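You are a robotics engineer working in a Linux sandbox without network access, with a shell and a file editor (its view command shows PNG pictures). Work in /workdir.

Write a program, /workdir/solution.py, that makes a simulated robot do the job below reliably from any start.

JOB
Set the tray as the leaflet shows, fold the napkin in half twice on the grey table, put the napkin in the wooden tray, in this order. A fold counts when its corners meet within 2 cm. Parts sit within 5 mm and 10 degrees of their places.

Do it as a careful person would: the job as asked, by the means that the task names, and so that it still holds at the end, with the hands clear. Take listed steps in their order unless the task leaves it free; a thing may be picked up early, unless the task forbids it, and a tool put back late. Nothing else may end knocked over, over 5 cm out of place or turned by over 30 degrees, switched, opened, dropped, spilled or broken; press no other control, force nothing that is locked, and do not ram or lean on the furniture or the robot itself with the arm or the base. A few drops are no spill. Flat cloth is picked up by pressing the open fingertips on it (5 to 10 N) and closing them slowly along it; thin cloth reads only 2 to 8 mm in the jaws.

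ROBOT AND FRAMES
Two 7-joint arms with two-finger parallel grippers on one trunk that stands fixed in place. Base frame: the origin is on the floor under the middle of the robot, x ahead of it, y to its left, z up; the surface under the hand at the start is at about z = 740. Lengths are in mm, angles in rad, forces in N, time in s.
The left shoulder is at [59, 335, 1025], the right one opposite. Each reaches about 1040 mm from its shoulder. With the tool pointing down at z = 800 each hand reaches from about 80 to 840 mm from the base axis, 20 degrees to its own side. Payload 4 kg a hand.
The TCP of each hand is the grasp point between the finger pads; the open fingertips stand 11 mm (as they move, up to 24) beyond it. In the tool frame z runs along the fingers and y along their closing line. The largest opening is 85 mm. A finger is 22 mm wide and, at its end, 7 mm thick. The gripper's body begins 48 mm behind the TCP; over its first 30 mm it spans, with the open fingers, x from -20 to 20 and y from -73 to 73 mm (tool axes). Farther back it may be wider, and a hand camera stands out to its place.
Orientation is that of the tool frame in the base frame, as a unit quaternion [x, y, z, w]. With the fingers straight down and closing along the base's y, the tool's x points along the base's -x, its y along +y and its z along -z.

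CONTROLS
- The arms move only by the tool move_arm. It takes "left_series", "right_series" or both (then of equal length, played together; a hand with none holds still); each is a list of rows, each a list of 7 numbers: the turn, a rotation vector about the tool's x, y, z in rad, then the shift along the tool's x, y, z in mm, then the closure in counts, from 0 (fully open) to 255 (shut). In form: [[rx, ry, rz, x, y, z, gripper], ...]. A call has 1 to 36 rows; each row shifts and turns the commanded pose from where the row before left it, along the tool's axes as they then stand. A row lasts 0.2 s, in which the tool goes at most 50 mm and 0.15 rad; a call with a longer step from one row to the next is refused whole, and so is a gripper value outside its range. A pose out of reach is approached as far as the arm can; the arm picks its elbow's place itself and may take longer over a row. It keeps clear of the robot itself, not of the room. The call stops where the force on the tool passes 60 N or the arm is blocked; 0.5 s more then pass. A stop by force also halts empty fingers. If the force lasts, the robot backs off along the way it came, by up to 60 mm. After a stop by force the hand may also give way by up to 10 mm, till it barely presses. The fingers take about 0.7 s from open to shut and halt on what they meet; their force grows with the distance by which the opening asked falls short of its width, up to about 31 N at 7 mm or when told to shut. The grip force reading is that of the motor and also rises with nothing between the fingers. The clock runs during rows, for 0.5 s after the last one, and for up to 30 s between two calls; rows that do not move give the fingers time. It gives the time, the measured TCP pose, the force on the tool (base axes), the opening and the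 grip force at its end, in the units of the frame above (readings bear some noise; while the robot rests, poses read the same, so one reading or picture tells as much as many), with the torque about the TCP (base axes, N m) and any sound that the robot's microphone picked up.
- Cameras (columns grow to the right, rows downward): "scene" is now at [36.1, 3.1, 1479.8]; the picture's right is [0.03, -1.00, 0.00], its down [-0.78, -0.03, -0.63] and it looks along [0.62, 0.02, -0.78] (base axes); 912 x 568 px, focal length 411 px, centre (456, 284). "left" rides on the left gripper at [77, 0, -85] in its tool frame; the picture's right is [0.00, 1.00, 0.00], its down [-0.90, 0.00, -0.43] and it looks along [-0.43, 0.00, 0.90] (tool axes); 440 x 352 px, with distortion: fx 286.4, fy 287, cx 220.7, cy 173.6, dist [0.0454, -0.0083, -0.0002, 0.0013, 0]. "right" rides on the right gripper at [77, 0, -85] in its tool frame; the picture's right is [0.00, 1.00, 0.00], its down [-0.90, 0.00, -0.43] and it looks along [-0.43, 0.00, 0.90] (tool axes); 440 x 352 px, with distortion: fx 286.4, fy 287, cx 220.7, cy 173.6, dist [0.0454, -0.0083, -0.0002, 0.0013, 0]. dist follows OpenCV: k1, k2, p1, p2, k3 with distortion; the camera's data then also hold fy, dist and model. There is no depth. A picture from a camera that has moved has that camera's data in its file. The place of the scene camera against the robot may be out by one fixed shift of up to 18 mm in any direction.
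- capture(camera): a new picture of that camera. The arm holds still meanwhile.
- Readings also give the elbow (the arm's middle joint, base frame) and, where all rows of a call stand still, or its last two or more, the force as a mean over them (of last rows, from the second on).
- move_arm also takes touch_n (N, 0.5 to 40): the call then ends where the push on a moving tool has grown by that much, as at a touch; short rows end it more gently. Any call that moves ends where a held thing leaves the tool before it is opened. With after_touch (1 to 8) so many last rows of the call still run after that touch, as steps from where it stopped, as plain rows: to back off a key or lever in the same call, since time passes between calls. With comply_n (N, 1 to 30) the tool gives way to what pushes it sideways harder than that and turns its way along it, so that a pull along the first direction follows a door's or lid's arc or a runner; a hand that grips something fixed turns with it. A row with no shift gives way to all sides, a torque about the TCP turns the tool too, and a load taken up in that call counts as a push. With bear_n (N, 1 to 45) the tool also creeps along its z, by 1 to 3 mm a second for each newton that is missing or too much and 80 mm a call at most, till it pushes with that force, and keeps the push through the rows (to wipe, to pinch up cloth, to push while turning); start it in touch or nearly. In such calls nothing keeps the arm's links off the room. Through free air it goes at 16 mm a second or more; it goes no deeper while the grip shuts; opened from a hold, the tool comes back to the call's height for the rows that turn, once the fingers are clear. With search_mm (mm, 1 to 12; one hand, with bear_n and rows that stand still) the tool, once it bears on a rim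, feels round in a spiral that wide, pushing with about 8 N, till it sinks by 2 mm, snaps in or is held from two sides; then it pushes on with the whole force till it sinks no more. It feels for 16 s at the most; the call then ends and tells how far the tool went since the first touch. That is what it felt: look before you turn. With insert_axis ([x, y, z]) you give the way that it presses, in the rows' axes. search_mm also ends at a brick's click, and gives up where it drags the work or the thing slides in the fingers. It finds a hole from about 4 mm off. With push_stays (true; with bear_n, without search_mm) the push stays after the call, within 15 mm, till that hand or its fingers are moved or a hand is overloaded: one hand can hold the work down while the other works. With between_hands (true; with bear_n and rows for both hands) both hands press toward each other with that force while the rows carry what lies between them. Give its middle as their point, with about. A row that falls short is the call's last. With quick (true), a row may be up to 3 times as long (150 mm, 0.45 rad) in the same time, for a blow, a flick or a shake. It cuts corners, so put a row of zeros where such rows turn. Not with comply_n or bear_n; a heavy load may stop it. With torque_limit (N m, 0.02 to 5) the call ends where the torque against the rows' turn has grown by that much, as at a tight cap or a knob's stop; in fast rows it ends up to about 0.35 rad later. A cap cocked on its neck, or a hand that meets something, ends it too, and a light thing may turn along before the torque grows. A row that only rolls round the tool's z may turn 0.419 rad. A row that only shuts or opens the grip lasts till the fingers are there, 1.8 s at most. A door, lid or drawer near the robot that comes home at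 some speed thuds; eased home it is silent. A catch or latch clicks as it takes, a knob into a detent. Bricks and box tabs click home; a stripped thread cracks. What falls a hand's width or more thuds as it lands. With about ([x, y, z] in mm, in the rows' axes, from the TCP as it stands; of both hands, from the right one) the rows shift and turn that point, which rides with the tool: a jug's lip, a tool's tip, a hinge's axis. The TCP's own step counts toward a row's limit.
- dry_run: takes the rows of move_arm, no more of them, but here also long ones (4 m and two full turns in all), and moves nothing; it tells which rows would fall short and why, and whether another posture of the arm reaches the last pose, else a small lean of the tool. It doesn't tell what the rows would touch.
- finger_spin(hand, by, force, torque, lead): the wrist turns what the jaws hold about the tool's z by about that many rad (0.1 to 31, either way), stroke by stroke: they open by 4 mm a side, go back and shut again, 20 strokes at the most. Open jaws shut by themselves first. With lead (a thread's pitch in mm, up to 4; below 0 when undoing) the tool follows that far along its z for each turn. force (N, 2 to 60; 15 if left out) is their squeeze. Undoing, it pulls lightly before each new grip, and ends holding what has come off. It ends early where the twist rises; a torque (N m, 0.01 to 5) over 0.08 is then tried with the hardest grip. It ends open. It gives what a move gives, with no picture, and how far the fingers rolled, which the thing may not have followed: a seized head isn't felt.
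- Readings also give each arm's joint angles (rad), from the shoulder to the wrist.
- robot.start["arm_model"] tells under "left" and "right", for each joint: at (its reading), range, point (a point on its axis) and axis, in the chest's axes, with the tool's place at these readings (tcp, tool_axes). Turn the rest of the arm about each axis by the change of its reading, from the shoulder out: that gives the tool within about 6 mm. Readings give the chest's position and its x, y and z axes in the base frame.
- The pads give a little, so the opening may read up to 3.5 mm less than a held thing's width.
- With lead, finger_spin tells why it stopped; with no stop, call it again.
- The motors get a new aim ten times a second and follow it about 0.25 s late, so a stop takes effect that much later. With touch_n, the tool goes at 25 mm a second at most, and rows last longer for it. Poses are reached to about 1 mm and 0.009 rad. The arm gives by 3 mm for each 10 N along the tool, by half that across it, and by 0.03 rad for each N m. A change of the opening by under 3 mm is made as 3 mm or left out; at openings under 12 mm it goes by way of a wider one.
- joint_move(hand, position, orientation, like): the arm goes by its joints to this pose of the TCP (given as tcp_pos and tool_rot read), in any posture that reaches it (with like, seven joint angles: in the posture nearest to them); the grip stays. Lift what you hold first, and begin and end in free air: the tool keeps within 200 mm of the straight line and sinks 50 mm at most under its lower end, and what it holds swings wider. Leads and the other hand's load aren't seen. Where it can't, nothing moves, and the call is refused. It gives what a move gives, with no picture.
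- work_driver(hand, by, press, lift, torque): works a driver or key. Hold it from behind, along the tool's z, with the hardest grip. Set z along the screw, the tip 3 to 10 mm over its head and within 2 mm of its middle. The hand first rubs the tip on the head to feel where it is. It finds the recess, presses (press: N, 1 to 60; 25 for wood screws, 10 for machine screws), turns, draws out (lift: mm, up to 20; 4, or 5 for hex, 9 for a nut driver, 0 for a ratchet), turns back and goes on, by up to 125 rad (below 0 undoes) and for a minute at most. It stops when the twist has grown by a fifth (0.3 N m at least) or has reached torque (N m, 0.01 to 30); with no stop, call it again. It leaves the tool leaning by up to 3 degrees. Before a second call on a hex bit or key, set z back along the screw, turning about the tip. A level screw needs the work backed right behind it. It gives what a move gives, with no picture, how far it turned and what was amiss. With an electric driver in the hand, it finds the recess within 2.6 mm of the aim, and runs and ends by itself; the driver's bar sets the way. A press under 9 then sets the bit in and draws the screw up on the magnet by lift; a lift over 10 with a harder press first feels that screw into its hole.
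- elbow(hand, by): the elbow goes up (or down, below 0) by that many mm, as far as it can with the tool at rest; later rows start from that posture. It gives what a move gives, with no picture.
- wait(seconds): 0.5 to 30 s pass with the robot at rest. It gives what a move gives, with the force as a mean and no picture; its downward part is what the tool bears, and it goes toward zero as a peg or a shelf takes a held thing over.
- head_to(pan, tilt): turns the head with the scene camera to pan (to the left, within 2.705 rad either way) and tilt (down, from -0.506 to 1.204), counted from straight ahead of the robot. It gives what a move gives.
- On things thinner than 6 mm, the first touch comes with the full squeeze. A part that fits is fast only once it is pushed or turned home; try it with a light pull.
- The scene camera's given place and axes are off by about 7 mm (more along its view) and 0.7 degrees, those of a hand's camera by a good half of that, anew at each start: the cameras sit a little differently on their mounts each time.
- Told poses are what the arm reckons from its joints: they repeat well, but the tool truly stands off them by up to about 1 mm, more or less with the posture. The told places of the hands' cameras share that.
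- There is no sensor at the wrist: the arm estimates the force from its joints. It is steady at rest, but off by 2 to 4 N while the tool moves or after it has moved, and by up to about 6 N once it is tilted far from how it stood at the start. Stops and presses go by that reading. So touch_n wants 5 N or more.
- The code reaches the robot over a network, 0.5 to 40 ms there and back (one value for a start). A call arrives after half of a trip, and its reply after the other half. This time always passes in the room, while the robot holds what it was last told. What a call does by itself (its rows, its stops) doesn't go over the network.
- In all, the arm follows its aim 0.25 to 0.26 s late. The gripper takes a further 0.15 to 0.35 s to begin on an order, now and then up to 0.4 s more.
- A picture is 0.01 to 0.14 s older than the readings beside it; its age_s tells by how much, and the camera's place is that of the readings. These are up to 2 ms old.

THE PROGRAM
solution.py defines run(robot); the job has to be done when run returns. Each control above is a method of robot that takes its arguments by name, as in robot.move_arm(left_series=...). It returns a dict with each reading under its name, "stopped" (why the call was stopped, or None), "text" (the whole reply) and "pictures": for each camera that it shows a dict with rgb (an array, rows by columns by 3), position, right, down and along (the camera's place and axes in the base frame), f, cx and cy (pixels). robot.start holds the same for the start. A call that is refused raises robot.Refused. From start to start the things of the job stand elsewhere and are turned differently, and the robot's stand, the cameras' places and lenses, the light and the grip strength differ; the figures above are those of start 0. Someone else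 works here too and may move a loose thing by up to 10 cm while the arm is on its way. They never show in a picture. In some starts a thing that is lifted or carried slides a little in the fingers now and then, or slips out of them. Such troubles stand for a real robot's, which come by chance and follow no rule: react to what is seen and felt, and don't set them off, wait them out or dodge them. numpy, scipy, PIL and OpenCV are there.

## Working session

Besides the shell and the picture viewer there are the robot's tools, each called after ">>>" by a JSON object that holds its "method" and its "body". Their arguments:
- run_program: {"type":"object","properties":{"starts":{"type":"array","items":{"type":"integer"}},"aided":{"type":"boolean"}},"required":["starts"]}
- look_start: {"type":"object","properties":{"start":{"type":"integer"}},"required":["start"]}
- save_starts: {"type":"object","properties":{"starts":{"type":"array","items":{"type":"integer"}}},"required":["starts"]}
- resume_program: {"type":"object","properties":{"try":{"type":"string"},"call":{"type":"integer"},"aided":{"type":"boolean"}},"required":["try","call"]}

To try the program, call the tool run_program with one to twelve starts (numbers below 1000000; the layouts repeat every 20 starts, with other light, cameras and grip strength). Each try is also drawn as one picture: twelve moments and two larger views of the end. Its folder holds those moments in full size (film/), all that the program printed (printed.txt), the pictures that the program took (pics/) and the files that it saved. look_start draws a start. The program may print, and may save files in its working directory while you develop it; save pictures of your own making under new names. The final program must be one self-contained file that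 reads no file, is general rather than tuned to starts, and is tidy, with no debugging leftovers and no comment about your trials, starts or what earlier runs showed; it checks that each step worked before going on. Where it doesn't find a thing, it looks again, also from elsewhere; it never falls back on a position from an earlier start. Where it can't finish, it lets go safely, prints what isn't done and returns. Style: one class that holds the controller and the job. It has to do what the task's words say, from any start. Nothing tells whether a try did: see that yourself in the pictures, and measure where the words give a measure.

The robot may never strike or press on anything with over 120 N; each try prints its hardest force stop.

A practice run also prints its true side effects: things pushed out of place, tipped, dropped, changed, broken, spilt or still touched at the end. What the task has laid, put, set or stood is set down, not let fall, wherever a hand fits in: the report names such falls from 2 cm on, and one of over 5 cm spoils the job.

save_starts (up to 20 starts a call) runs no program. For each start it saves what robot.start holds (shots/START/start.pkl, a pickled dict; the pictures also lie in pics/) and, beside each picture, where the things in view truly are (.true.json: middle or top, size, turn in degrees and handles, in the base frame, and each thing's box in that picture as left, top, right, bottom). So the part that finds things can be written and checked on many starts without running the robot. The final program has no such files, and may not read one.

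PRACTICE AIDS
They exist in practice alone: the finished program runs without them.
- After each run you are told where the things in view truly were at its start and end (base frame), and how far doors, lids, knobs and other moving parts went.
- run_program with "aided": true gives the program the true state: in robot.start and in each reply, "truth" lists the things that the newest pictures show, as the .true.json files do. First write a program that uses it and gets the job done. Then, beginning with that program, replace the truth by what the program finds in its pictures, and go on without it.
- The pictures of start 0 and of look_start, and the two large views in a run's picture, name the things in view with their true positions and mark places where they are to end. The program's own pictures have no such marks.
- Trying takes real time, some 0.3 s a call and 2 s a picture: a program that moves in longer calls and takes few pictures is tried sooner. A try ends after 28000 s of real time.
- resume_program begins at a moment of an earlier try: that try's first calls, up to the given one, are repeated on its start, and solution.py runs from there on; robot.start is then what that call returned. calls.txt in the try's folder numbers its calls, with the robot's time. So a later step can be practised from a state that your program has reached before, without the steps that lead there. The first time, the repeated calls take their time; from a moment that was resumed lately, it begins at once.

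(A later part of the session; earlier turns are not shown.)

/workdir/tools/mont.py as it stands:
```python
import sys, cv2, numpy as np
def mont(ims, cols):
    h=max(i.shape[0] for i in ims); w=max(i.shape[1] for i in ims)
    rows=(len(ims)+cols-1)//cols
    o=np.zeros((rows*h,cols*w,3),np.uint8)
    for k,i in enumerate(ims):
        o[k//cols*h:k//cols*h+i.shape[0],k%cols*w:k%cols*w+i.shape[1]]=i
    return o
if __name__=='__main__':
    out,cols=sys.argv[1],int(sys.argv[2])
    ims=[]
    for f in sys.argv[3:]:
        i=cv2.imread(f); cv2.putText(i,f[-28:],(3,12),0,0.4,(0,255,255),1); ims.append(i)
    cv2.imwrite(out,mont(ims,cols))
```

View /workdir/view/m0.png

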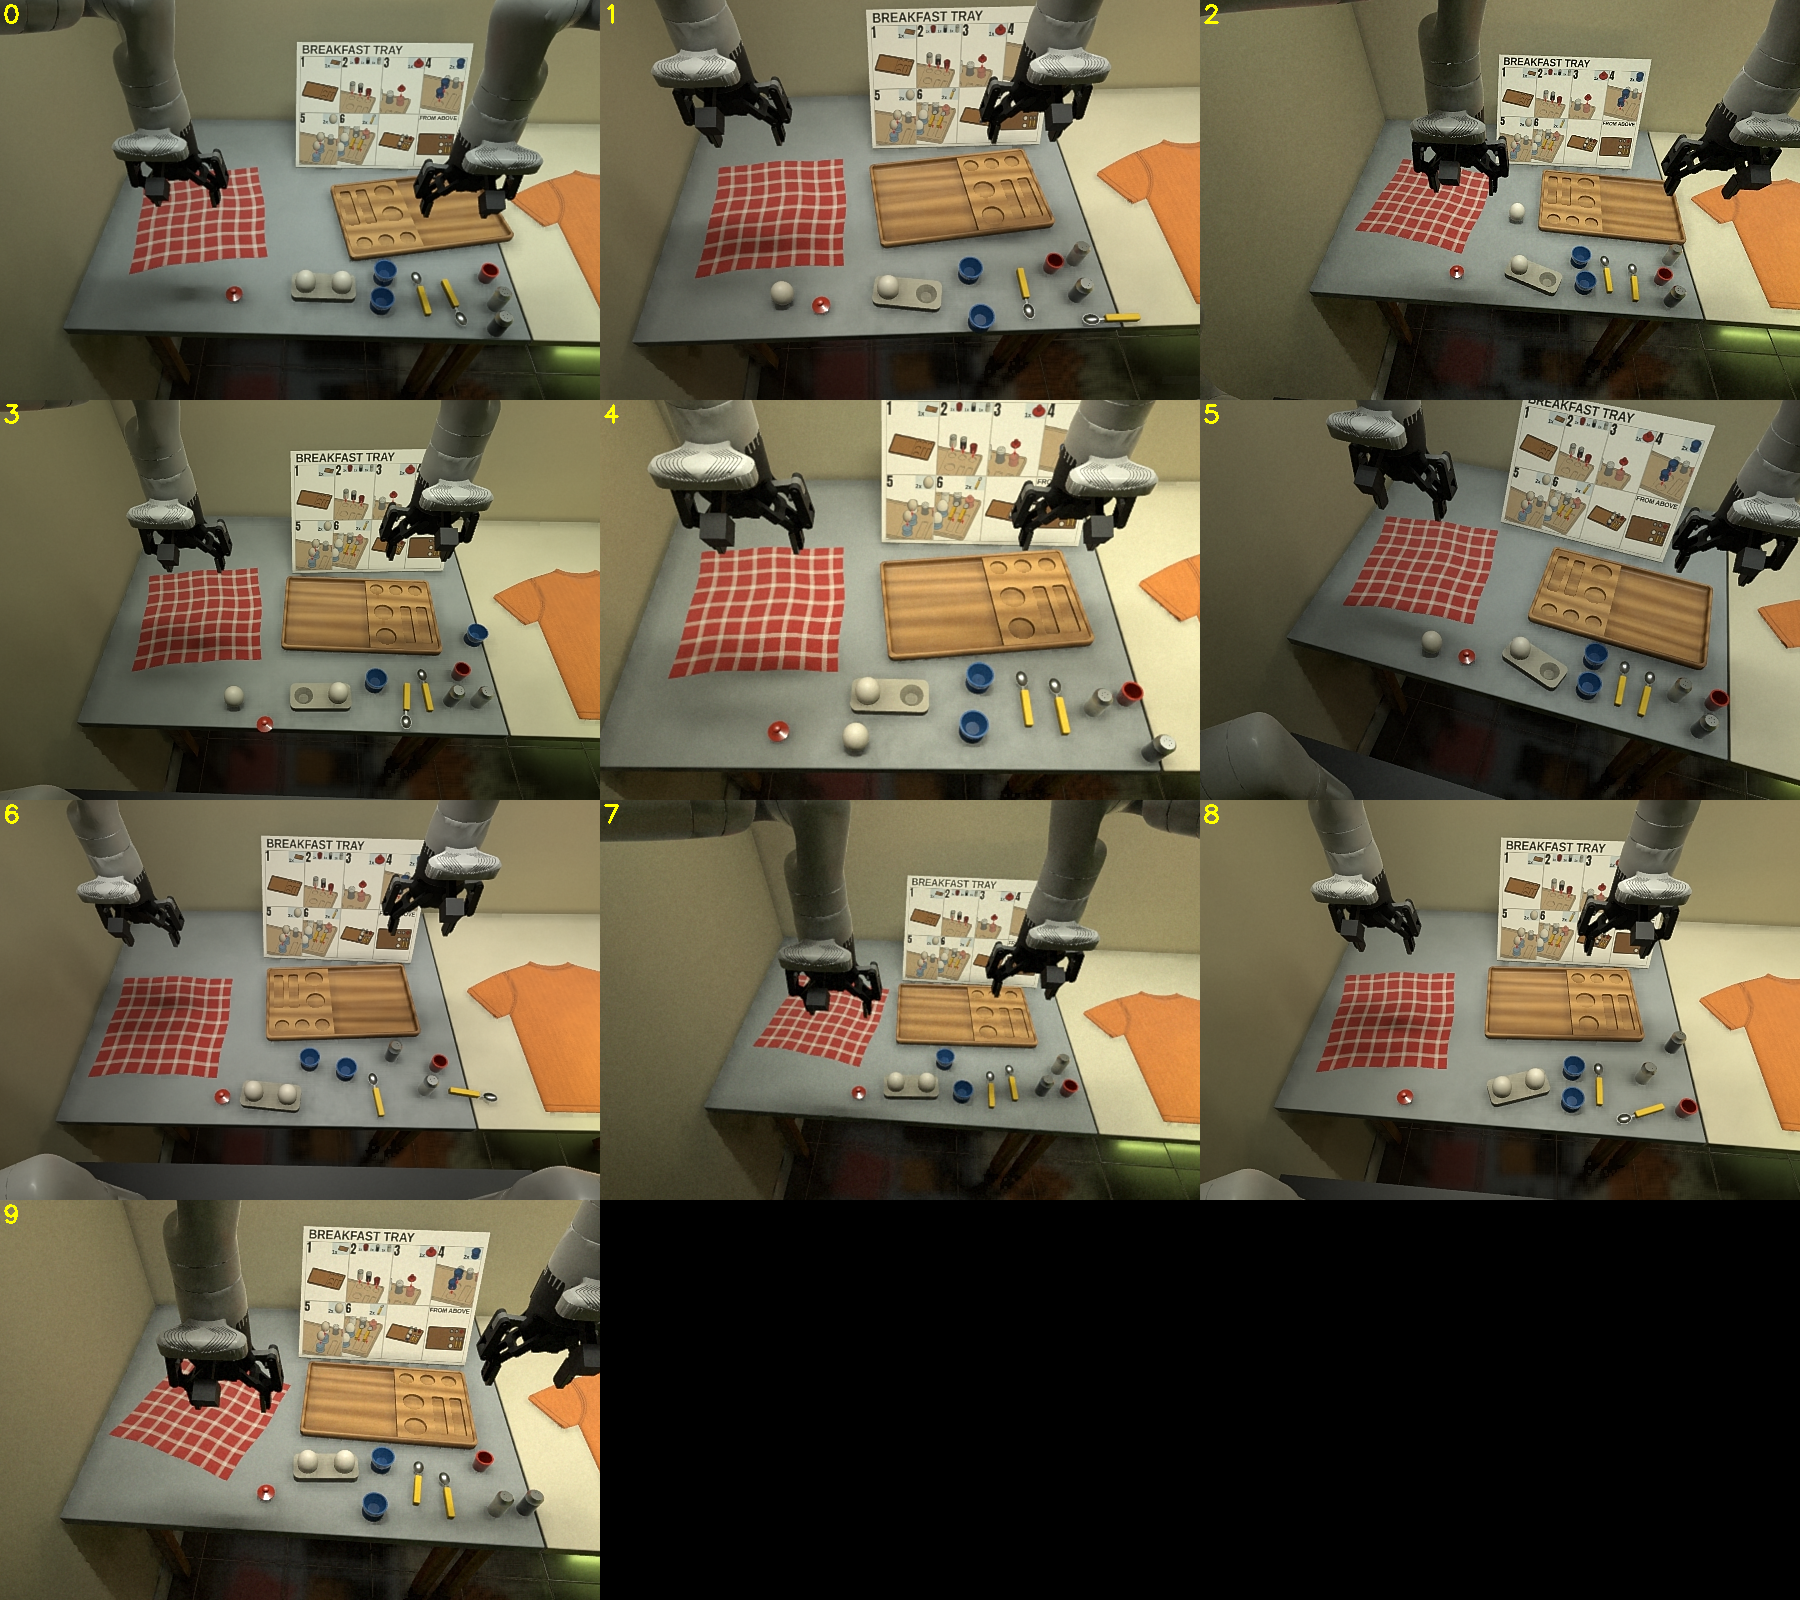

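View /workdir/view/m10.png

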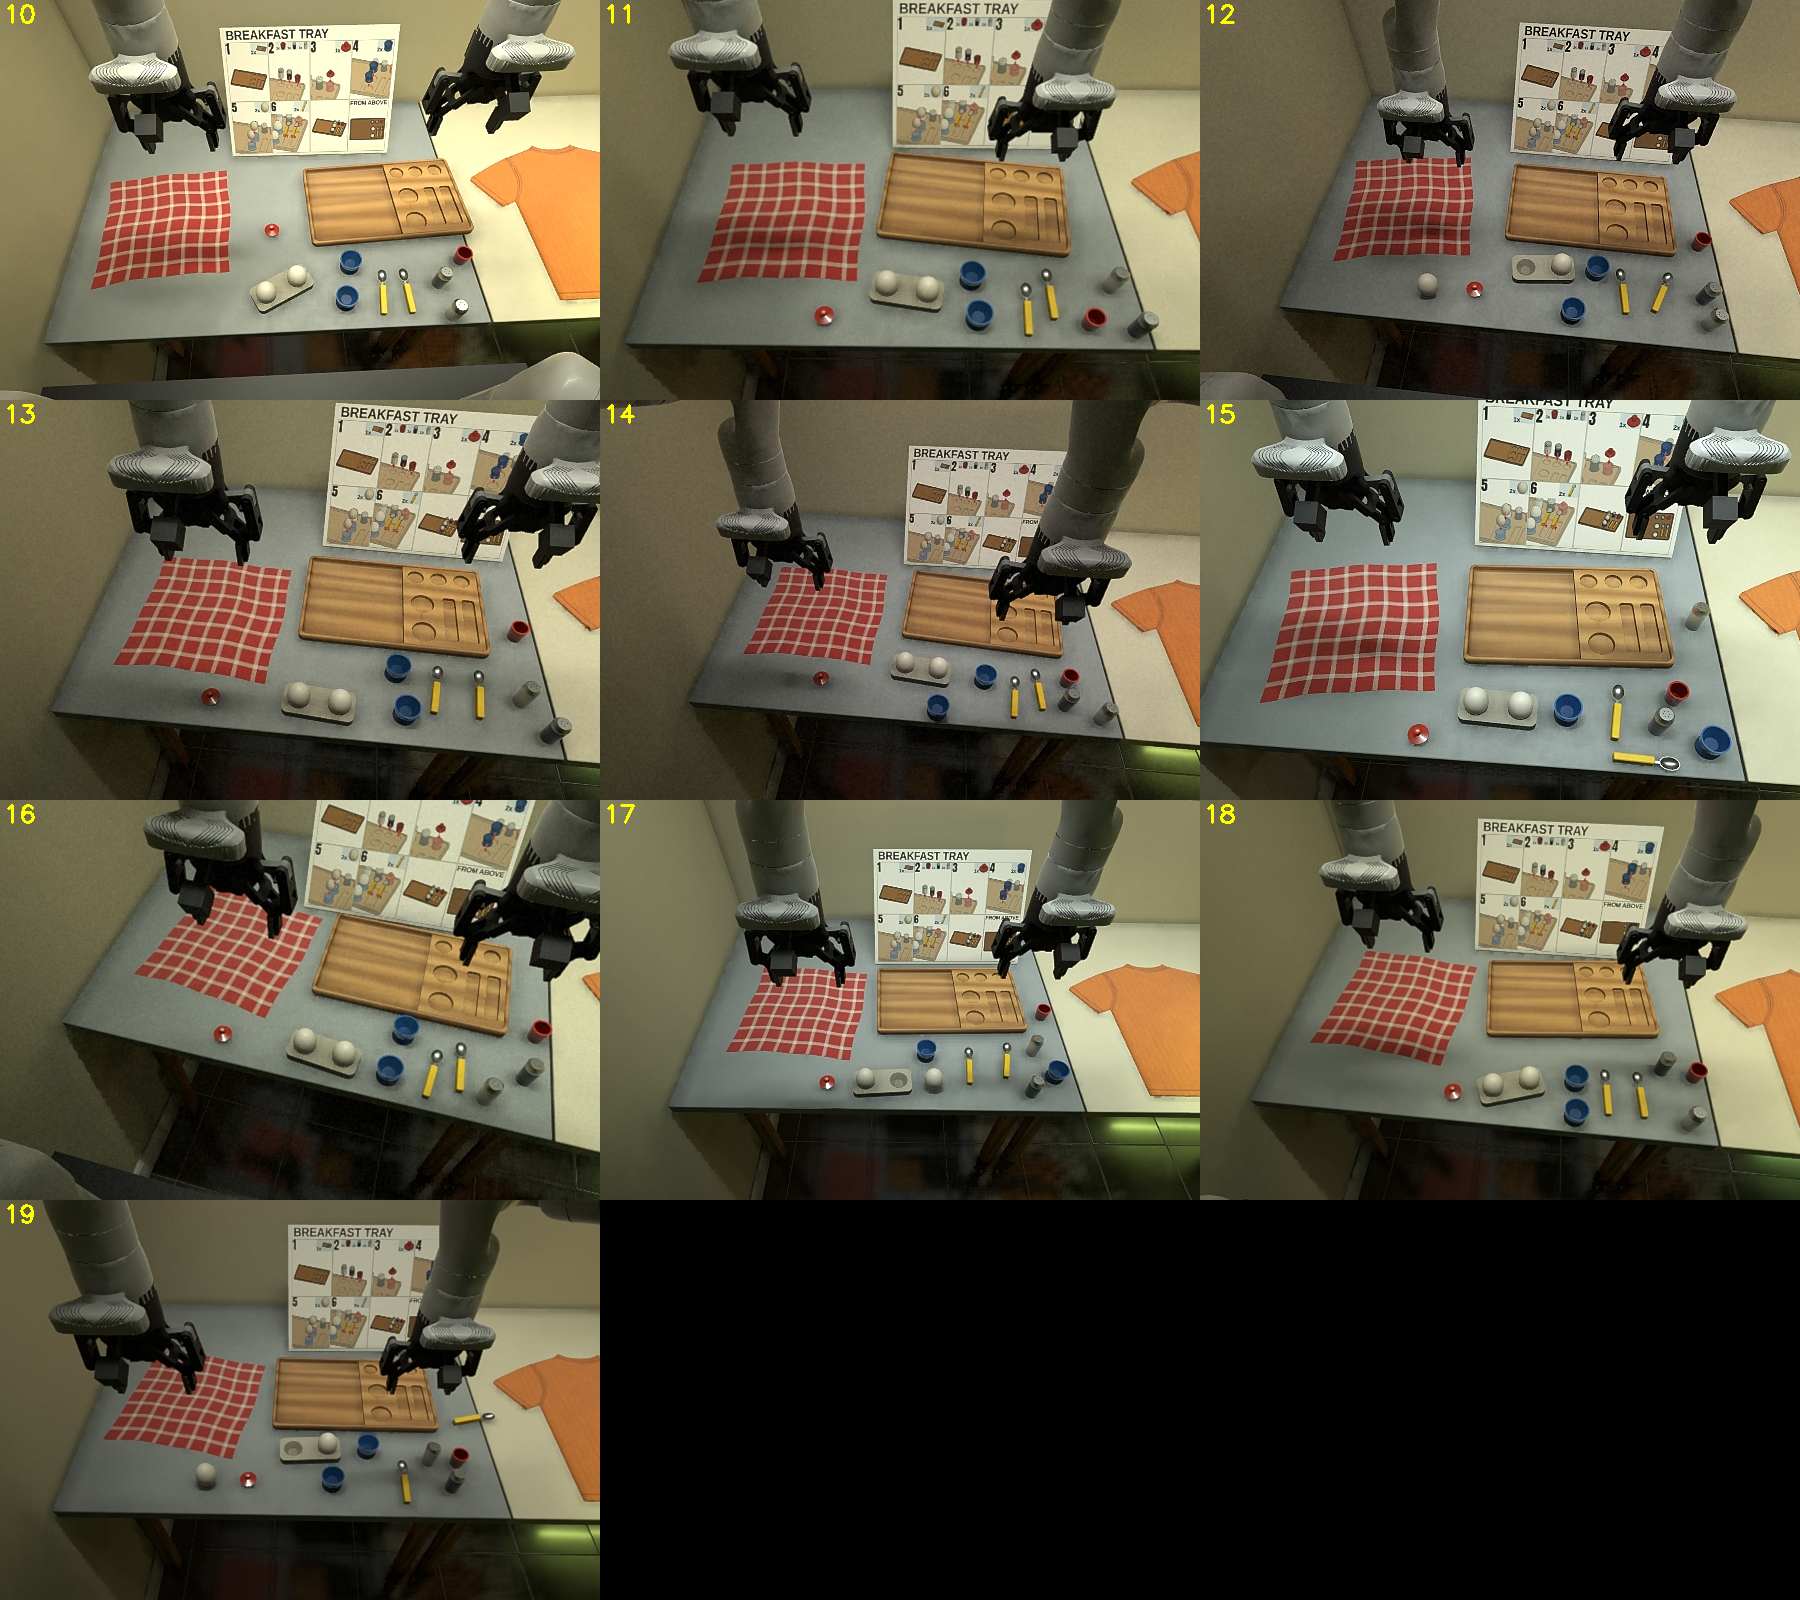

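View /workdir/view/leaf.png

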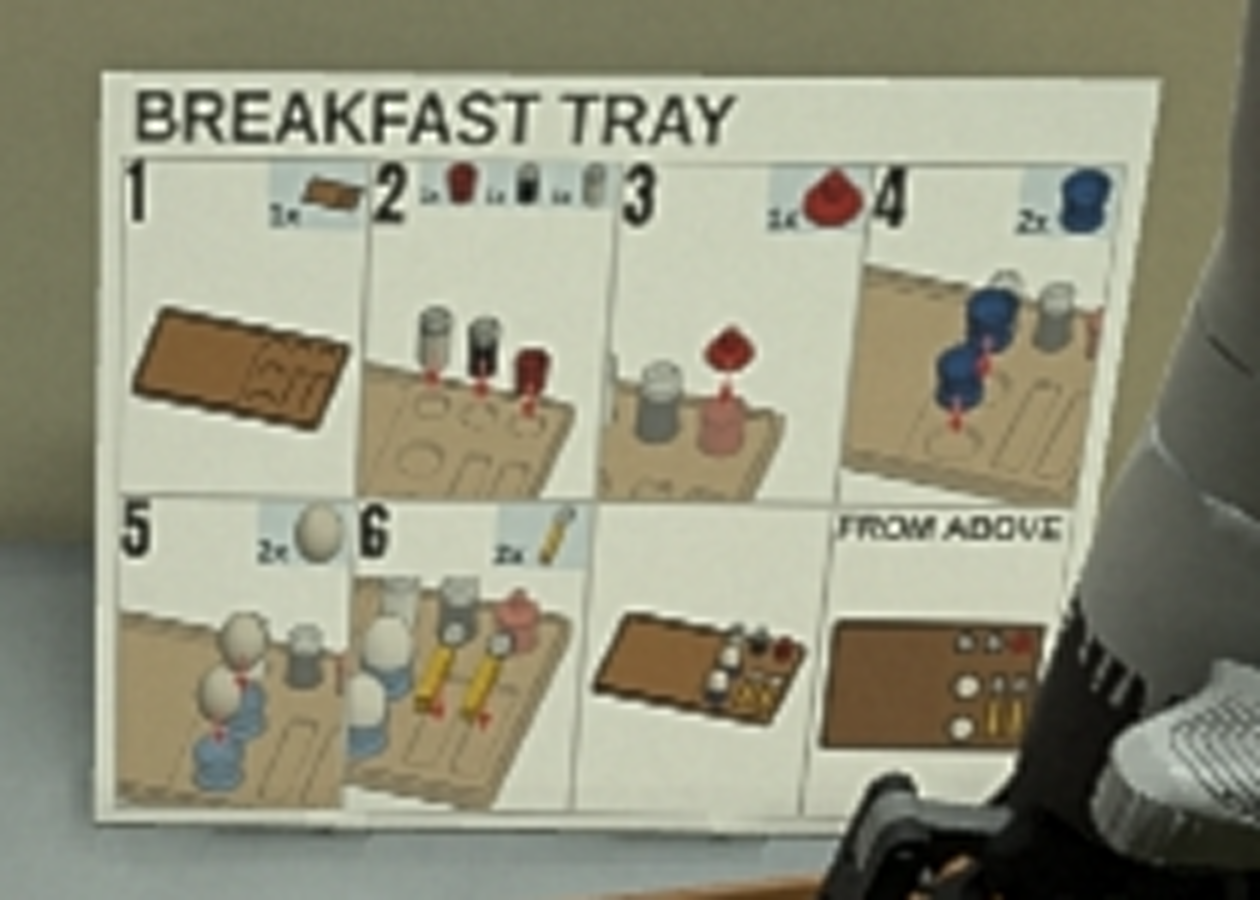

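```bash
cd /workdir; python3 - <<'E'
import sys; sys.path.insert(0,'tools')
from mont import mont
import cv2, json, numpy as np, pickle
for s in range(20):
    d=pickle.load(open(f'shots/{s}/start.pkl','rb'))
    T={}
    t=json.load(open(f'shots/{s}/pics/000_scene.true.json'))['things']
    print('---',s, 'L',d['left_tcp_pos'],'R',d['right_tcp_pos'],'cam',d['pictures']['scene']['position'],d['pictures']['scene']['f'],d['pictures']['left']['f'],d['pictures']['right']['f'], d['head pan, tilt'], d['chest position'])
    o=[]
    for x in t:
        c=x.get('centre',x.get('top'))
        o.append(f"{x['name']}{[int(v) for v in c]} y{x.get('yaw','')}"+(f" TILT{x['tilt']}" if x.get('tilt') else '')+(str([[int(v) for v in c[:2]] for c in x['corners']]) if 'corners' in x else ''))
    print('; '.join(o))
E
```

```text
--- 0 L [501.3, 208.2, 1001.6] R [494.4, -224.0, 994.5] cam [  36.1    3.1 1479.8] 411.1 286.4 286.4 [0.033, 0.895] [0.1, -0.1, 1024.8]
breakfast tray[717, -252, 751] y100.0; egg cup[463, -140, 758] y90.0; boiled egg[499, 12, 772] y90.0; egg cup[531, -153, 758] y90.0; boiled egg[499, -62, 772] y90.0; egg spoon[493, -227, 748] y-84.0; egg spoon[472, -289, 748] y102.0; salt pot[469, -373, 768] y-24.0; pepper pot[415, -359, 768] y13.0; mustard pot[536, -370, 757] y-4.0; mustard lid[480, 159, 754] y70.0; napkin[710, 268, 740] y[[528, 395], [582, 97], [882, 146], [827, 444]]; grey table[747, 34, 740] y90.0; wooden tray[731, -330, 748] y100.0; pulp holder[499, -25, 749] y90.0
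--- 1 L [499.0, 214.6, 1043.0] R [503.2, -203.7, 1032.8] cam [  28.9   -2.8 1471.8] 402.9 286.4 286.4 [-0.033, 0.986] [0.2, -0.0, 1024.9]
breakfast tray[617, -150, 751] y-84.0; egg cup[313, -157, 758] y-179.0; boiled egg[379, 13, 772] y82.0; egg cup[415, -150, 758] y-52.0; boiled egg[375, 215, 768] y-179.0; egg spoon[311, -405, 748] y0.0; egg spoon[369, -254, 748] y91.0; salt pot[442, -372, 768] y-102.0; pepper pot[362, -354, 768] y79.0; mustard pot[426, -319, 757] y95.0; mustard lid[357, 143, 754] y-23.0; napkin[594, 258, 740] y[[428, 405], [447, 103], [750, 117], [731, 419]]; grey table[647, 34, 740] y90.0; wooden tray[608, -70, 748] y-84.0; pulp holder[374, -24, 749] y82.0; breakfast leaflet[876, -166, 873] y-90.0
--- 2 L [448.3, 103.3, 1060.7] R [464.6, -282.3, 1066.1] cam [  33.3    8.5 1476.9] 345.8 286.4 286.4 [0.094, 0.927] [0.1, -0.1, 1024.7]
breakfast tray[723, -246, 751] y87.0; egg cup[459, -159, 758] y90.0; boiled egg[490, -4, 772] y68.0; egg cup[531, -153, 758] y90.0; boiled egg[662, 8, 768] y123.0; egg spoon[497, -217, 748] y-89.0; egg spoon[479, -279, 748] y-95.0; salt pot[550, -377, 768] y169.0; pepper pot[434, -357, 768] y46.0; mustard pot[491, -345, 757] y95.0; mustard lid[473, 147, 754] y60.0; napkin[712, 258, 740] y[[533, 143], [830, 83], [885, 381], [587, 441]]; grey table[747, 34, 740] y90.0; wooden tray[719, -326, 748] y87.0; pulp holder[476, -38, 749] y68.0
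--- 3 L [500.5, 211.9, 1008.7] R [510.8, -187.1, 1038.0] cam [  27.8    3.1 1470.6] 366.8 286.4 286.4 [0.037, 1.0] [-0.1, 0.0, 1024.9]
breakfast tray[603, -129, 751] y-91.0; egg cup[537, -404, 758] y169.0; boiled egg[355, 156, 768] y179.0; egg cup[406, -152, 758] y102.0; boiled egg[369, -68, 772] y92.0; egg spoon[354, -217, 748] y82.0; egg spoon[395, -264, 748] y-88.0; salt pot[369, -375, 768] y-112.0; pepper pot[370, -316, 768] y-131.0; mustard pot[435, -346, 757] y-53.0; mustard lid[302, 87, 754] y-159.0; napkin[601, 273, 740] y[[424, 407], [466, 108], [768, 144], [726, 444]]; grey table[647, 34, 740] y90.0; wooden tray[604, -49, 748] y-91.0; pulp holder[368, -31, 749] y92.0; breakfast leaflet[853, -160, 873] y-87.0
--- 4 L [428.8, 167.7, 1055.1] R [492.9, -229.6, 995.9] cam [2.6300e+01 8.0000e-01 1.4691e+03] 459.3 286.4 286.4 [0.009, 1.018] [-0.0, 0.0, 1024.9]
breakfast tray[572, -165, 751] y-84.0; egg cup[310, -127, 758] y23.0; boiled egg[369, 46, 772] y89.0; egg cup[399, -145, 758] y91.0; boiled egg[289, 62, 768] y-154.0; egg spoon[369, -223, 748] y-90.0; egg spoon[355, -280, 748] y-89.0; salt pot[351, -337, 768] y45.0; pepper pot[273, -414, 768] y68.0; mustard pot[371, -397, 757] y17.0; mustard lid[305, 192, 754] y4.0; napkin[570, 256, 740] y[[405, 405], [421, 103], [725, 113], [709, 415]]; grey table[597, 34, 740] y90.0; wooden tray[564, -86, 748] y-84.0; pulp holder[368, 9, 749] y89.0; breakfast leaflet[828, -180, 873] y-91.0
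--- 5 L [460.1, 289.5, 1069.2] R [515.5, -171.2, 1018.7] cam [  24.3   23.3 1470.4] 406.6 286.4 286.4 [0.283, 1.002] [0.0, -0.1, 1024.7]
breakfast tray[644, -90, 751] y87.0; egg cup[410, -52, 758] y84.0; boiled egg[449, 97, 772] y69.0; egg cup[481, -54, 758] y90.0; boiled egg[412, 276, 768] y-155.0; egg spoon[445, -116, 748] y-92.0; egg spoon[436, -166, 748] y-96.0; salt pot[449, -222, 768] y5.0; pepper pot[387, -270, 768] y-178.0; mustard pot[452, -294, 757] y-106.0; mustard lid[411, 200, 754] y-10.0; napkin[635, 379, 740] y[[461, 516], [497, 216], [799, 247], [763, 547]]; grey table[697, 134, 740] y90.0; wooden tray[640, -170, 748] y87.0; pulp holder[436, 62, 749] y69.0
--- 6 L [546.5, 307.6, 982.5] R [505.7, -199.8, 1054.3] cam [  24.8    1.8 1467.7] 343.8 286.4 286.4 [0.023, 1.035] [0.1, 0.1, 1024.8]
breakfast tray[580, -93, 751] y93.0; egg cup[398, -15, 758] y114.0; boiled egg[313, 108, 772] y85.0; egg cup[374, -98, 758] y99.0; boiled egg[306, 34, 772] y85.0; egg spoon[320, -165, 748] y-84.0; egg spoon[323, -381, 748] y171.0; salt pot[334, -277, 768] y-170.0; pepper pot[419, -211, 768] y-90.0; mustard pot[393, -312, 757] y60.0; mustard lid[308, 180, 754] y-77.0; napkin[512, 347, 740] y[[354, 503], [357, 200], [661, 197], [658, 500]]; grey table[597, 84, 740] y90.0; wooden tray[584, -173, 748] y93.0; breakfast leaflet[827, -98, 873] y-92.0; pulp holder[310, 71, 749] y85.0
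--- 7 L [439.9, 132.3, 1052.8] R [510.5, -186.8, 1050.0] cam [  35.8    5.9 1479.7] 342.8 286.4 286.4 [0.065, 0.897] [0.1, 0.0, 1024.5]
breakfast tray[738, -137, 751] y-88.0; egg cup[564, -81, 758] y61.0; boiled egg[480, 39, 772] y93.0; egg cup[471, -121, 758] y69.0; boiled egg[484, -35, 772] y93.0; egg spoon[493, -193, 748] y-94.0; egg spoon[516, -247, 748] y-89.0; salt pot[565, -369, 768] y-133.0; pepper pot[497, -316, 768] y82.0; mustard pot[500, -376, 757] y-2.0; mustard lid[459, 127, 754] y-15.0; napkin[716, 256, 740] y[[538, 137], [838, 84], [885, 382], [586, 436]]; grey table[747, 34, 740] y90.0; wooden tray[736, -57, 748] y-88.0; pulp holder[482, 2, 749] y93.0
--- 8 L [527.5, 276.8, 1006.5] R [525.1, -139.0, 1028.2] cam [  28.9    8.3 1472.1] 354.0 286.4 286.4 [0.098, 0.983] [0.1, 0.0, 1024.9]
breakfast tray[635, -83, 751] y-87.0; egg cup[359, -103, 758] y90.0; boiled egg[372, 47, 772] y110.0; egg cup[437, -108, 758] y85.0; boiled egg[397, -23, 772] y110.0; egg spoon[410, -165, 748] y-93.0; egg spoon[346, -247, 748] y22.0; salt pot[433, -264, 768] y97.0; pepper pot[520, -342, 768] y-120.0; mustard pot[360, -338, 757] y-166.0; mustard lid[342, 256, 754] y-36.0; napkin[562, 340, 740] y[[389, 479], [422, 179], [725, 207], [691, 507]]; grey table[647, 84, 740] y90.0; wooden tray[630, -3, 748] y-87.0; pulp holder[385, 12, 749] y110.0; breakfast leaflet[876, -116, 873] y-90.0
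--- 9 L [442.6, 124.7, 1041.4] R [474.4, -265.6, 1081.8] cam [  33.8    6.8 1477.3] 419.9 286.4 286.4 [0.075, 0.923] [-0.1, -0.2, 1024.7]
breakfast tray[732, -153, 751] y-92.0; egg cup[449, -112, 758] y-99.0; boiled egg[538, 18, 772] y94.0; egg cup[558, -134, 758] y99.0; boiled egg[543, -56, 772] y94.0; egg spoon[519, -205, 748] y-99.0; egg spoon[494, -260, 748] y-90.0; salt pot[466, -349, 768] y-73.0; pepper pot[473, -405, 768] y-174.0; mustard pot[570, -339, 757] y-60.0; mustard lid[474, 97, 754] y-102.0; napkin[697, 264, 740] y[[501, 181], [784, 72], [887, 356], [605, 465]]; grey table[747, 34, 740] y90.0; wooden tray[735, -73, 748] y-92.0; pulp holder[541, -19, 749] y94.0
--- 10 L [437.2, 140.4, 1076.6] R [457.0, -294.3, 1072.9] cam [  25.   -4. 1468.] 361.3 286.4 286.4 [-0.051, 1.031] [-0.1, -0.1, 1024.7]
breakfast tray[565, -252, 751] y-87.0; egg cup[305, -129, 758] y85.0; boiled egg[323, 38, 772] y117.0; egg cup[389, -147, 758] y82.0; boiled egg[357, -28, 772] y117.0; egg spoon[323, -211, 748] y-97.0; egg spoon[324, -263, 748] y-89.0; salt pot[266, -346, 768] y148.0; pepper pot[339, -336, 768] y-153.0; mustard pot[394, -398, 757] y138.0; mustard lid[491, 25, 754] y-176.0; napkin[532, 280, 740] y[[361, 422], [390, 121], [693, 144], [664, 445]]; grey table[597, 34, 740] y90.0; wooden tray[561, -172, 748] y-87.0; pulp holder[340, 5, 749] y117.0
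--- 11 L [502.3, 206.8, 1046.3] R [510.3, -186.0, 990.7] cam [2.9000e+01 1.2000e+00 1.4718e+03] 434.8 286.4 286.4 [0.014, 0.984] [-0.1, 0.0, 1024.7]
breakfast tray[612, -140, 751] y-97.0; egg cup[347, -126, 758] y89.0; boiled egg[404, 36, 772] y81.0; egg cup[426, -120, 758] y74.0; boiled egg[392, -37, 772] y81.0; egg spoon[368, -216, 748] y-96.0; egg spoon[399, -262, 748] y-92.0; salt pot[415, -378, 768] y-39.0; pepper pot[329, -402, 768] y175.0; mustard pot[341, -324, 757] y-32.0; mustard lid[350, 147, 754] y-135.0; napkin[577, 242, 740] y[[417, 396], [424, 94], [727, 94], [721, 397]]; grey table[647, 34, 740] y90.0; wooden tray[621, -60, 748] y-97.0; pulp holder[398, 0, 749] y81.0; breakfast leaflet[870, -178, 873] y-90.0
--- 12 L [514.4, 175.4, 978.4] R [511.2, -186.4, 1027.4] cam [  27.8    9.5 1471.2] 382.8 286.4 286.4 [0.112, 0.993] [0.2, -0.0, 1024.7]
breakfast tray[616, -148, 751] y-91.0; egg cup[341, -107, 758] y84.0; boiled egg[366, 189, 768] y38.0; egg cup[444, -159, 758] y91.0; boiled egg[440, -83, 772] y96.0; egg spoon[404, -214, 748] y-88.0; egg spoon[410, -295, 748] y-116.0; salt pot[348, -380, 768] y-77.0; pepper pot[404, -379, 768] y-15.0; mustard pot[536, -391, 757] y106.0; mustard lid[374, 94, 754] y9.0; napkin[592, 283, 740] y[[413, 415], [460, 116], [761, 157], [714, 456]]; grey table[647, 34, 740] y90.0; wooden tray[618, -68, 748] y-91.0; pulp holder[436, -46, 749] y96.0; breakfast leaflet[883, -157, 873] y-90.0
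--- 13 L [429.9, 162.2, 1082.8] R [494.8, -225.1, 1053.6] cam [  30.2    8.3 1473.4] 430.8 286.4 286.4 [0.096, 0.967] [-0.1, -0.2, 1024.8]
breakfast tray[659, -137, 751] y-92.0; egg cup[403, -153, 758] y93.0; boiled egg[409, 40, 772] y85.0; egg cup[490, -140, 758] y89.0; boiled egg[403, -33, 772] y85.0; egg spoon[460, -214, 748] y-100.0; egg spoon[458, -293, 748] y-97.0; salt pot[453, -369, 768] y-73.0; pepper pot[386, -405, 768] y-19.0; mustard pot[603, -385, 757] y-42.0; mustard lid[401, 203, 754] y-108.0; napkin[605, 246, 740] y[[442, 108], [745, 89], [758, 391], [455, 410]]; grey table[697, 34, 740] y90.0; wooden tray[661, -57, 748] y-92.0; pulp holder[406, 3, 749] y85.0
--- 14 L [494.3, 227.0, 1026.1] R [432.0, -158.7, 1053.9] cam [  33.9    7.  1477.4] 379.2 286.4 286.4 [0.079, 0.922] [0.0, -0.1, 1024.9]
breakfast tray[710, -151, 751] y-94.0; egg cup[421, -44, 758] y157.0; boiled egg[521, 31, 772] y84.0; egg cup[506, -146, 758] y106.0; boiled egg[513, -42, 772] y84.0; egg spoon[471, -210, 748] y-97.0; egg spoon[495, -265, 748] y-88.0; salt pot[434, -386, 768] y130.0; pepper pot[460, -316, 768] y122.0; mustard pot[519, -330, 757] y90.0; mustard lid[477, 215, 754] y-40.0; napkin[686, 256, 740] y[[531, 415], [528, 112], [832, 104], [835, 406]]; grey table[747, 34, 740] y90.0; wooden tray[716, -71, 748] y-94.0; pulp holder[517, -5, 749] y84.0
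--- 15 L [493.7, 225.3, 1032.2] R [506.8, -195.8, 1054.2] cam [  29.5    6.5 1472.6] 467.9 286.4 286.4 [0.077, 0.976] [0.2, -0.0, 1024.7]
breakfast tray[598, -92, 751] y-87.0; egg cup[389, -93, 758] y67.0; boiled egg[389, 59, 772] y88.0; egg cup[349, -324, 758] y-102.0; boiled egg[387, -15, 772] y88.0; egg spoon[399, -179, 748] y-98.0; egg spoon[316, -219, 748] y178.0; salt pot[597, -337, 768] y112.0; pepper pot[376, -244, 768] y87.0; mustard pot[433, -279, 757] y-72.0; mustard lid[333, 150, 754] y-107.0; napkin[551, 303, 740] y[[372, 434], [419, 136], [720, 177], [673, 475]]; grey table[647, 84, 740] y90.0; wooden tray[594, -12, 748] y-87.0; pulp holder[388, 22, 749] y88.0; breakfast leaflet[868, -111, 873] y-91.0
--- 16 L [416.6, 193.6, 1075.7] R [440.8, -129.2, 1067.7] cam [  24.1   22.3 1469.9] 453.7 286.4 286.4 [0.271, 1.007] [-0.0, -0.2, 1024.8]
breakfast tray[698, -54, 751] y-91.0; egg cup[444, -41, 758] y100.0; boiled egg[459, 116, 772] y84.0; egg cup[537, -56, 758] y96.0; boiled egg[451, 43, 772] y84.0; egg spoon[468, -117, 748] y-97.0; egg spoon[495, -165, 748] y-88.0; salt pot[444, -211, 768] y-84.0; pepper pot[501, -278, 768] y13.0; mustard pot[599, -297, 757] y-131.0; mustard lid[449, 274, 754] y3.0; napkin[682, 334, 740] y[[508, 209], [809, 166], [847, 466], [546, 509]]; grey table[747, 134, 740] y90.0; wooden tray[699, 26, 748] y-91.0; pulp holder[455, 79, 749] y84.0
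--- 17 L [440.7, 130.8, 1082.8] R [493.6, -227.8, 1057.7] cam [3.3700e+01 1.0000e-01 1.4768e+03] 373.4 286.4 286.4 [0.0, 0.929] [0.1, 0.1, 1024.7]
breakfast tray[722, -145, 751] y-88.0; egg cup[541, -78, 758] y63.0; boiled egg[456, 61, 772] y94.0; egg cup[485, -376, 758] y-67.0; boiled egg[460, -91, 768] y-125.0; egg spoon[511, -180, 748] y-95.0; egg spoon[528, -271, 748] y-102.0; salt pot[555, -339, 768] y70.0; pepper pot[441, -313, 768] y86.0; mustard pot[671, -387, 757] y81.0; mustard lid[459, 150, 754] y-66.0; napkin[691, 238, 740] y[[525, 104], [828, 78], [848, 379], [545, 406]]; grey table[747, 34, 740] y90.0; wooden tray[719, -65, 748] y-88.0; pulp holder[458, 24, 749] y94.0
--- 18 L [501.6, 209.6, 1042.9] R [504.8, -200.4, 1000.8] cam [  31.2    9.9 1474.8] 400.8 286.4 286.4 [0.113, 0.951] [-0.0, -0.0, 1024.9]
breakfast tray[679, -93, 751] y-85.0; egg cup[377, -107, 758] y-8.0; boiled egg[415, 56, 772] y108.0; egg cup[453, -108, 758] y83.0; boiled egg[438, -14, 772] y108.0; egg spoon[437, -170, 748] y-89.0; egg spoon[438, -238, 748] y-87.0; salt pot[383, -324, 768] y156.0; pepper pot[501, -287, 768] y113.0; mustard pot[491, -350, 757] y139.0; mustard lid[405, 136, 754] y-88.0; napkin[637, 301, 740] y[[466, 173], [768, 136], [799, 436], [497, 474]]; grey table[697, 84, 740] y90.0; wooden tray[672, -13, 748] y-85.0; pulp holder[426, 21, 749] y108.0
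--- 19 L [416.1, 197.1, 1080.9] R [505.3, -198.2, 993.3] cam [3.3500e+01 2.0000e-01 1.4766e+03] 408.4 286.4 286.4 [0.002, 0.93] [0.0, 0.1, 1024.8]
breakfast tray[723, -129, 751] y-90.0; egg cup[469, -70, 758] y69.0; boiled egg[472, 190, 768] y94.0; egg cup[554, -150, 758] y64.0; boiled egg[552, -62, 772] y93.0; egg spoon[475, -221, 748] y-92.0; egg spoon[649, -410, 748] y-166.0; salt pot[530, -282, 768] y95.0; pepper pot[465, -319, 768] y-1.0; mustard pot[528, -342, 757] y144.0; mustard lid[474, 105, 754] y82.0; napkin[706, 262, 740] y[[528, 145], [827, 89], [877, 387], [578, 443]]; grey table[747, 34, 740] y90.0; wooden tray[724, -49, 748] y-90.0; pulp holder[550, -25, 749] y93.0
```

```bash
cd /workdir; python3 - <<'E'
import sys; sys.path.insert(0,'tools')
from mont import mont
import cv2, json, numpy as np, pickle
ims=[]
for s in range(20):
    i=cv2.imread(f'shots/{s}/pics/000_scene.png')
    t=json.load(open(f'shots/{s}/pics/000_scene.true.json'))['things']
    ref=cv2.imread('shots/9/pics/000_scene.png')[95:145,485:575]
    best=None
    for sc in np.arange(0.75,1.4,0.04):
        r=cv2.resize(ref,None,fx=sc,fy=sc)
        m=cv2.matchTemplate(i,r,cv2.TM_CCOEFF_NORMED); _,v,_,l=cv2.minMaxLoc(m)
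        if best is None or v>best[0]: best=(v,l,r.shape)
    v,l,sh=best
    c=i[max(0,l[1]-14):l[1]+sh[0],l[0]:l[0]+sh[1]]
    c=cv2.resize(c,(400,280),interpolation=cv2.INTER_CUBIC); cv2.putText(c,str(s),(3,22),0,0.8,(0,0,255),2); ims.append(c)
cv2.imwrite('view/a.png',mont(ims,4))
E
```

```text
(no output)
```

View /workdir/view/a.png

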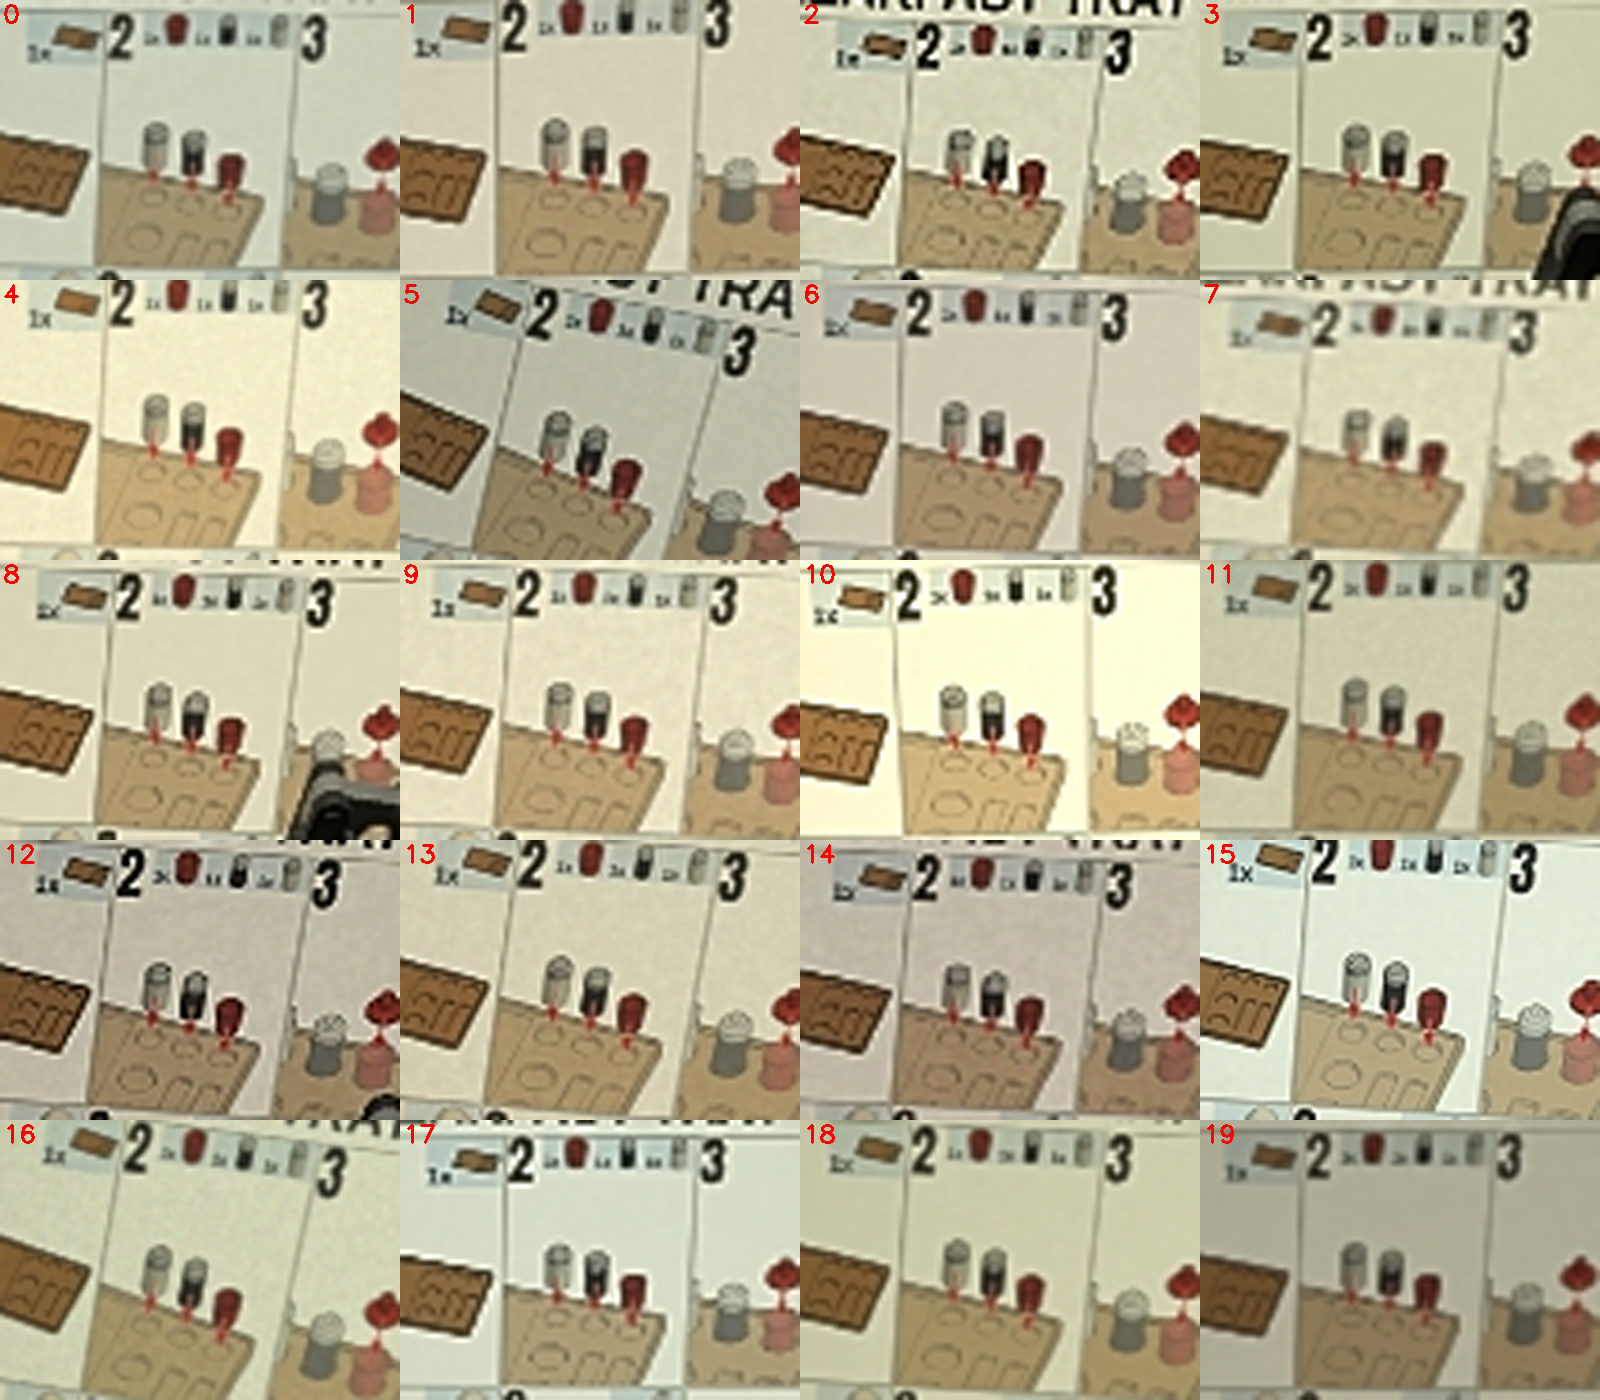

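```bash
cd /workdir; cat > tools/base.py <<'E'
import time, pickle, os
import numpy as np, cv2
from scipy.spatial.transform import Rotation as Rot

def tool(yaw, lean=0.0):
    """yaw: heading of the tool's x (camera side); lean>0 raises the camera side."""
    c,s=np.cos(yaw),np.sin(yaw)
    R=np.array([[c,s,0],[s,-c,0],[0,0,-1.0]])
    return R@Rot.from_rotvec([0,lean,0]).as_matrix()

class Base:
    def __init__(s, robot):
        s.r=robot; s.last=robot.start; s.grip={'left':0,'right':0}; s.log=[]
        for h in s.grip:
            w=s.last[h+'_gripper_width']; s.grip[h]=0 if w>84 else (255 if s.last[h+'_gripper_force']>10 else float(np.clip(255*(1-w/85),0,255)))
    def pose(s,h):
        return np.array(s.last[h+'_tcp_pos'],float), Rot.from_quat(s.last[h+'_tool_rot']).as_matrix()
    def rows(s,h,way,step=30,turn=0.12,n=None):
        p,R=s.pose(h); out=[]; g=s.grip[h]
        for w in way:
            p1=np.array(w[0],float) if w[0] is not None else p; R1=w[1] if w[1] is not None else R
            g1=w[2] if len(w)>2 and w[2] is not None else g
            rv=Rot.from_matrix(R.T@R1).as_rotvec()
            k=w[3] if len(w)>3 else max(1,int(np.ceil(max(np.linalg.norm(p1-p)/step,np.linalg.norm(rv)/turn))))
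            d=(p1-p)/k; dR=Rot.from_rotvec(rv/k).as_matrix()
            for i in range(k):
                out.append([*(rv/k),*(R.T@d),g+(g1-g)*(i+1)/k]); R=R@dR
            p,R,g=p1,R1,g1
        s.grip[h]=g
        return [[float(v) for v in r] for r in out]
    def play(s,rows,**kw):
        n=max(len(v) for v in rows.values())
        for h,v in rows.items():
            v+= [[0,0,0,0,0,0,v[-1][6]]]*(n-len(v))
        for i in range(0,n,36):
            t=time.time()
            s.last=s.r.move_arm(**{h+'_series':v[i:i+36] for h,v in rows.items()},**kw)
            if s.last['stopped']: print('  stopped:',s.last['stopped']); break
        return s.last
    def go(s,h,*way,step=30,turn=0.12,**kw):
        return s.play({h:s.rows(h,way,step,turn)},**kw)
    def show(s,h,tag=''):
        L=s.last
        print(tag,'t',L['clock'],h,L[h+'_tcp_pos'],L[h+'_tool_rot'],'F',L[h+'_force'],'w',L[h+'_gripper_width'],L[h+'_gripper_force'],'q',L[h+'_joint angles'])
    def snap(s,cam,tag):
        r=s.r.capture(camera=cam); pic=r['pictures'][cam]
        pickle.dump(dict(pic=pic,last={k:v for k,v in s.last.items() if k!='pictures'},truth=r.get('truth')),open(tag+'.pkl','wb'))
        cv2.imwrite(tag+'.png',pic['rgb'][:,:,::-1])
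        return r
    def truth(s,name,r=None):
        return [t for t in (r or s.r.start)['truth'] if t['name']==name]
E
cat > tools/mk.sh <<'E'
#!/bin/bash
# mk.sh exp.py : solution.py = base + experiment
cat /workdir/tools/base.py $1 > /workdir/solution.py
E
chmod +x tools/mk.sh; mkdir -p exp
cat > exp/e1.py <<'E'

def run(robot):
    b=Base(robot); print(os.getcwd(), os.path.exists('/workdir/tools'))
    print(type(robot.start['truth']), str(robot.start['truth'])[:300])
    t=time.time()
    r=b.go('right',([520,-200,1000],None)); print(time.time()-t, list(r.keys()), list(r.get('pictures',{}).keys())); print(r['text'][:1500])
    # leaflet
    R=tool(np.pi,-0.9)
    print(R)
    b.go('right',([760,-160,950],R)); b.show('right')
    t=time.time(); r=b.snap('right','leaf1'); print(time.time()-t, list(r.keys()))
    b.go('right',([800,-80,930],R)); b.show('right'); b.snap('right','leaf2')
    b.go('right',([800,-230,900],R)); b.show('right'); b.snap('right','leaf3')
    b.go('right',([600,-230,950],tool(np.pi,0))); b.show('right')
    b.go('right',([600,-230,950],tool(np.pi/2,0)),([650,-180,900],tool(0.01,0.44))); b.show('right'); b.snap('right','tray1')
    b.go('right',([690,-170,830],tool(0.01,0.44))); b.show('right'); b.snap('right','tray2')
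    b.go('right',([450,-350,850],tool(0.01,0.44))); b.show('right'); b.snap('right','pots1')
    b.go('right',([450,-250,830],tool(0.01,0.44))); b.show('right'); b.snap('right','spoons1')
    b.go('right',([460,-100,850],tool(0.01,0.44))); b.show('right'); b.snap('right','cups1')
    b.go('right',([500,-350,860],tool(0.01,0.0))); b.show('right'); b.snap('right','pots2')
    b.go('left',([450,159,790],tool(np.pi,-0.3))); b.show('left'); b.snap('left','lid1')
    b.go('left',([450,159,790],None,255,5)); b.show('left'); b.snap('left','lid2')
    b.snap('scene','sc')
E
tools/mk.sh exp/e1.py
```

```text
(no output)
```

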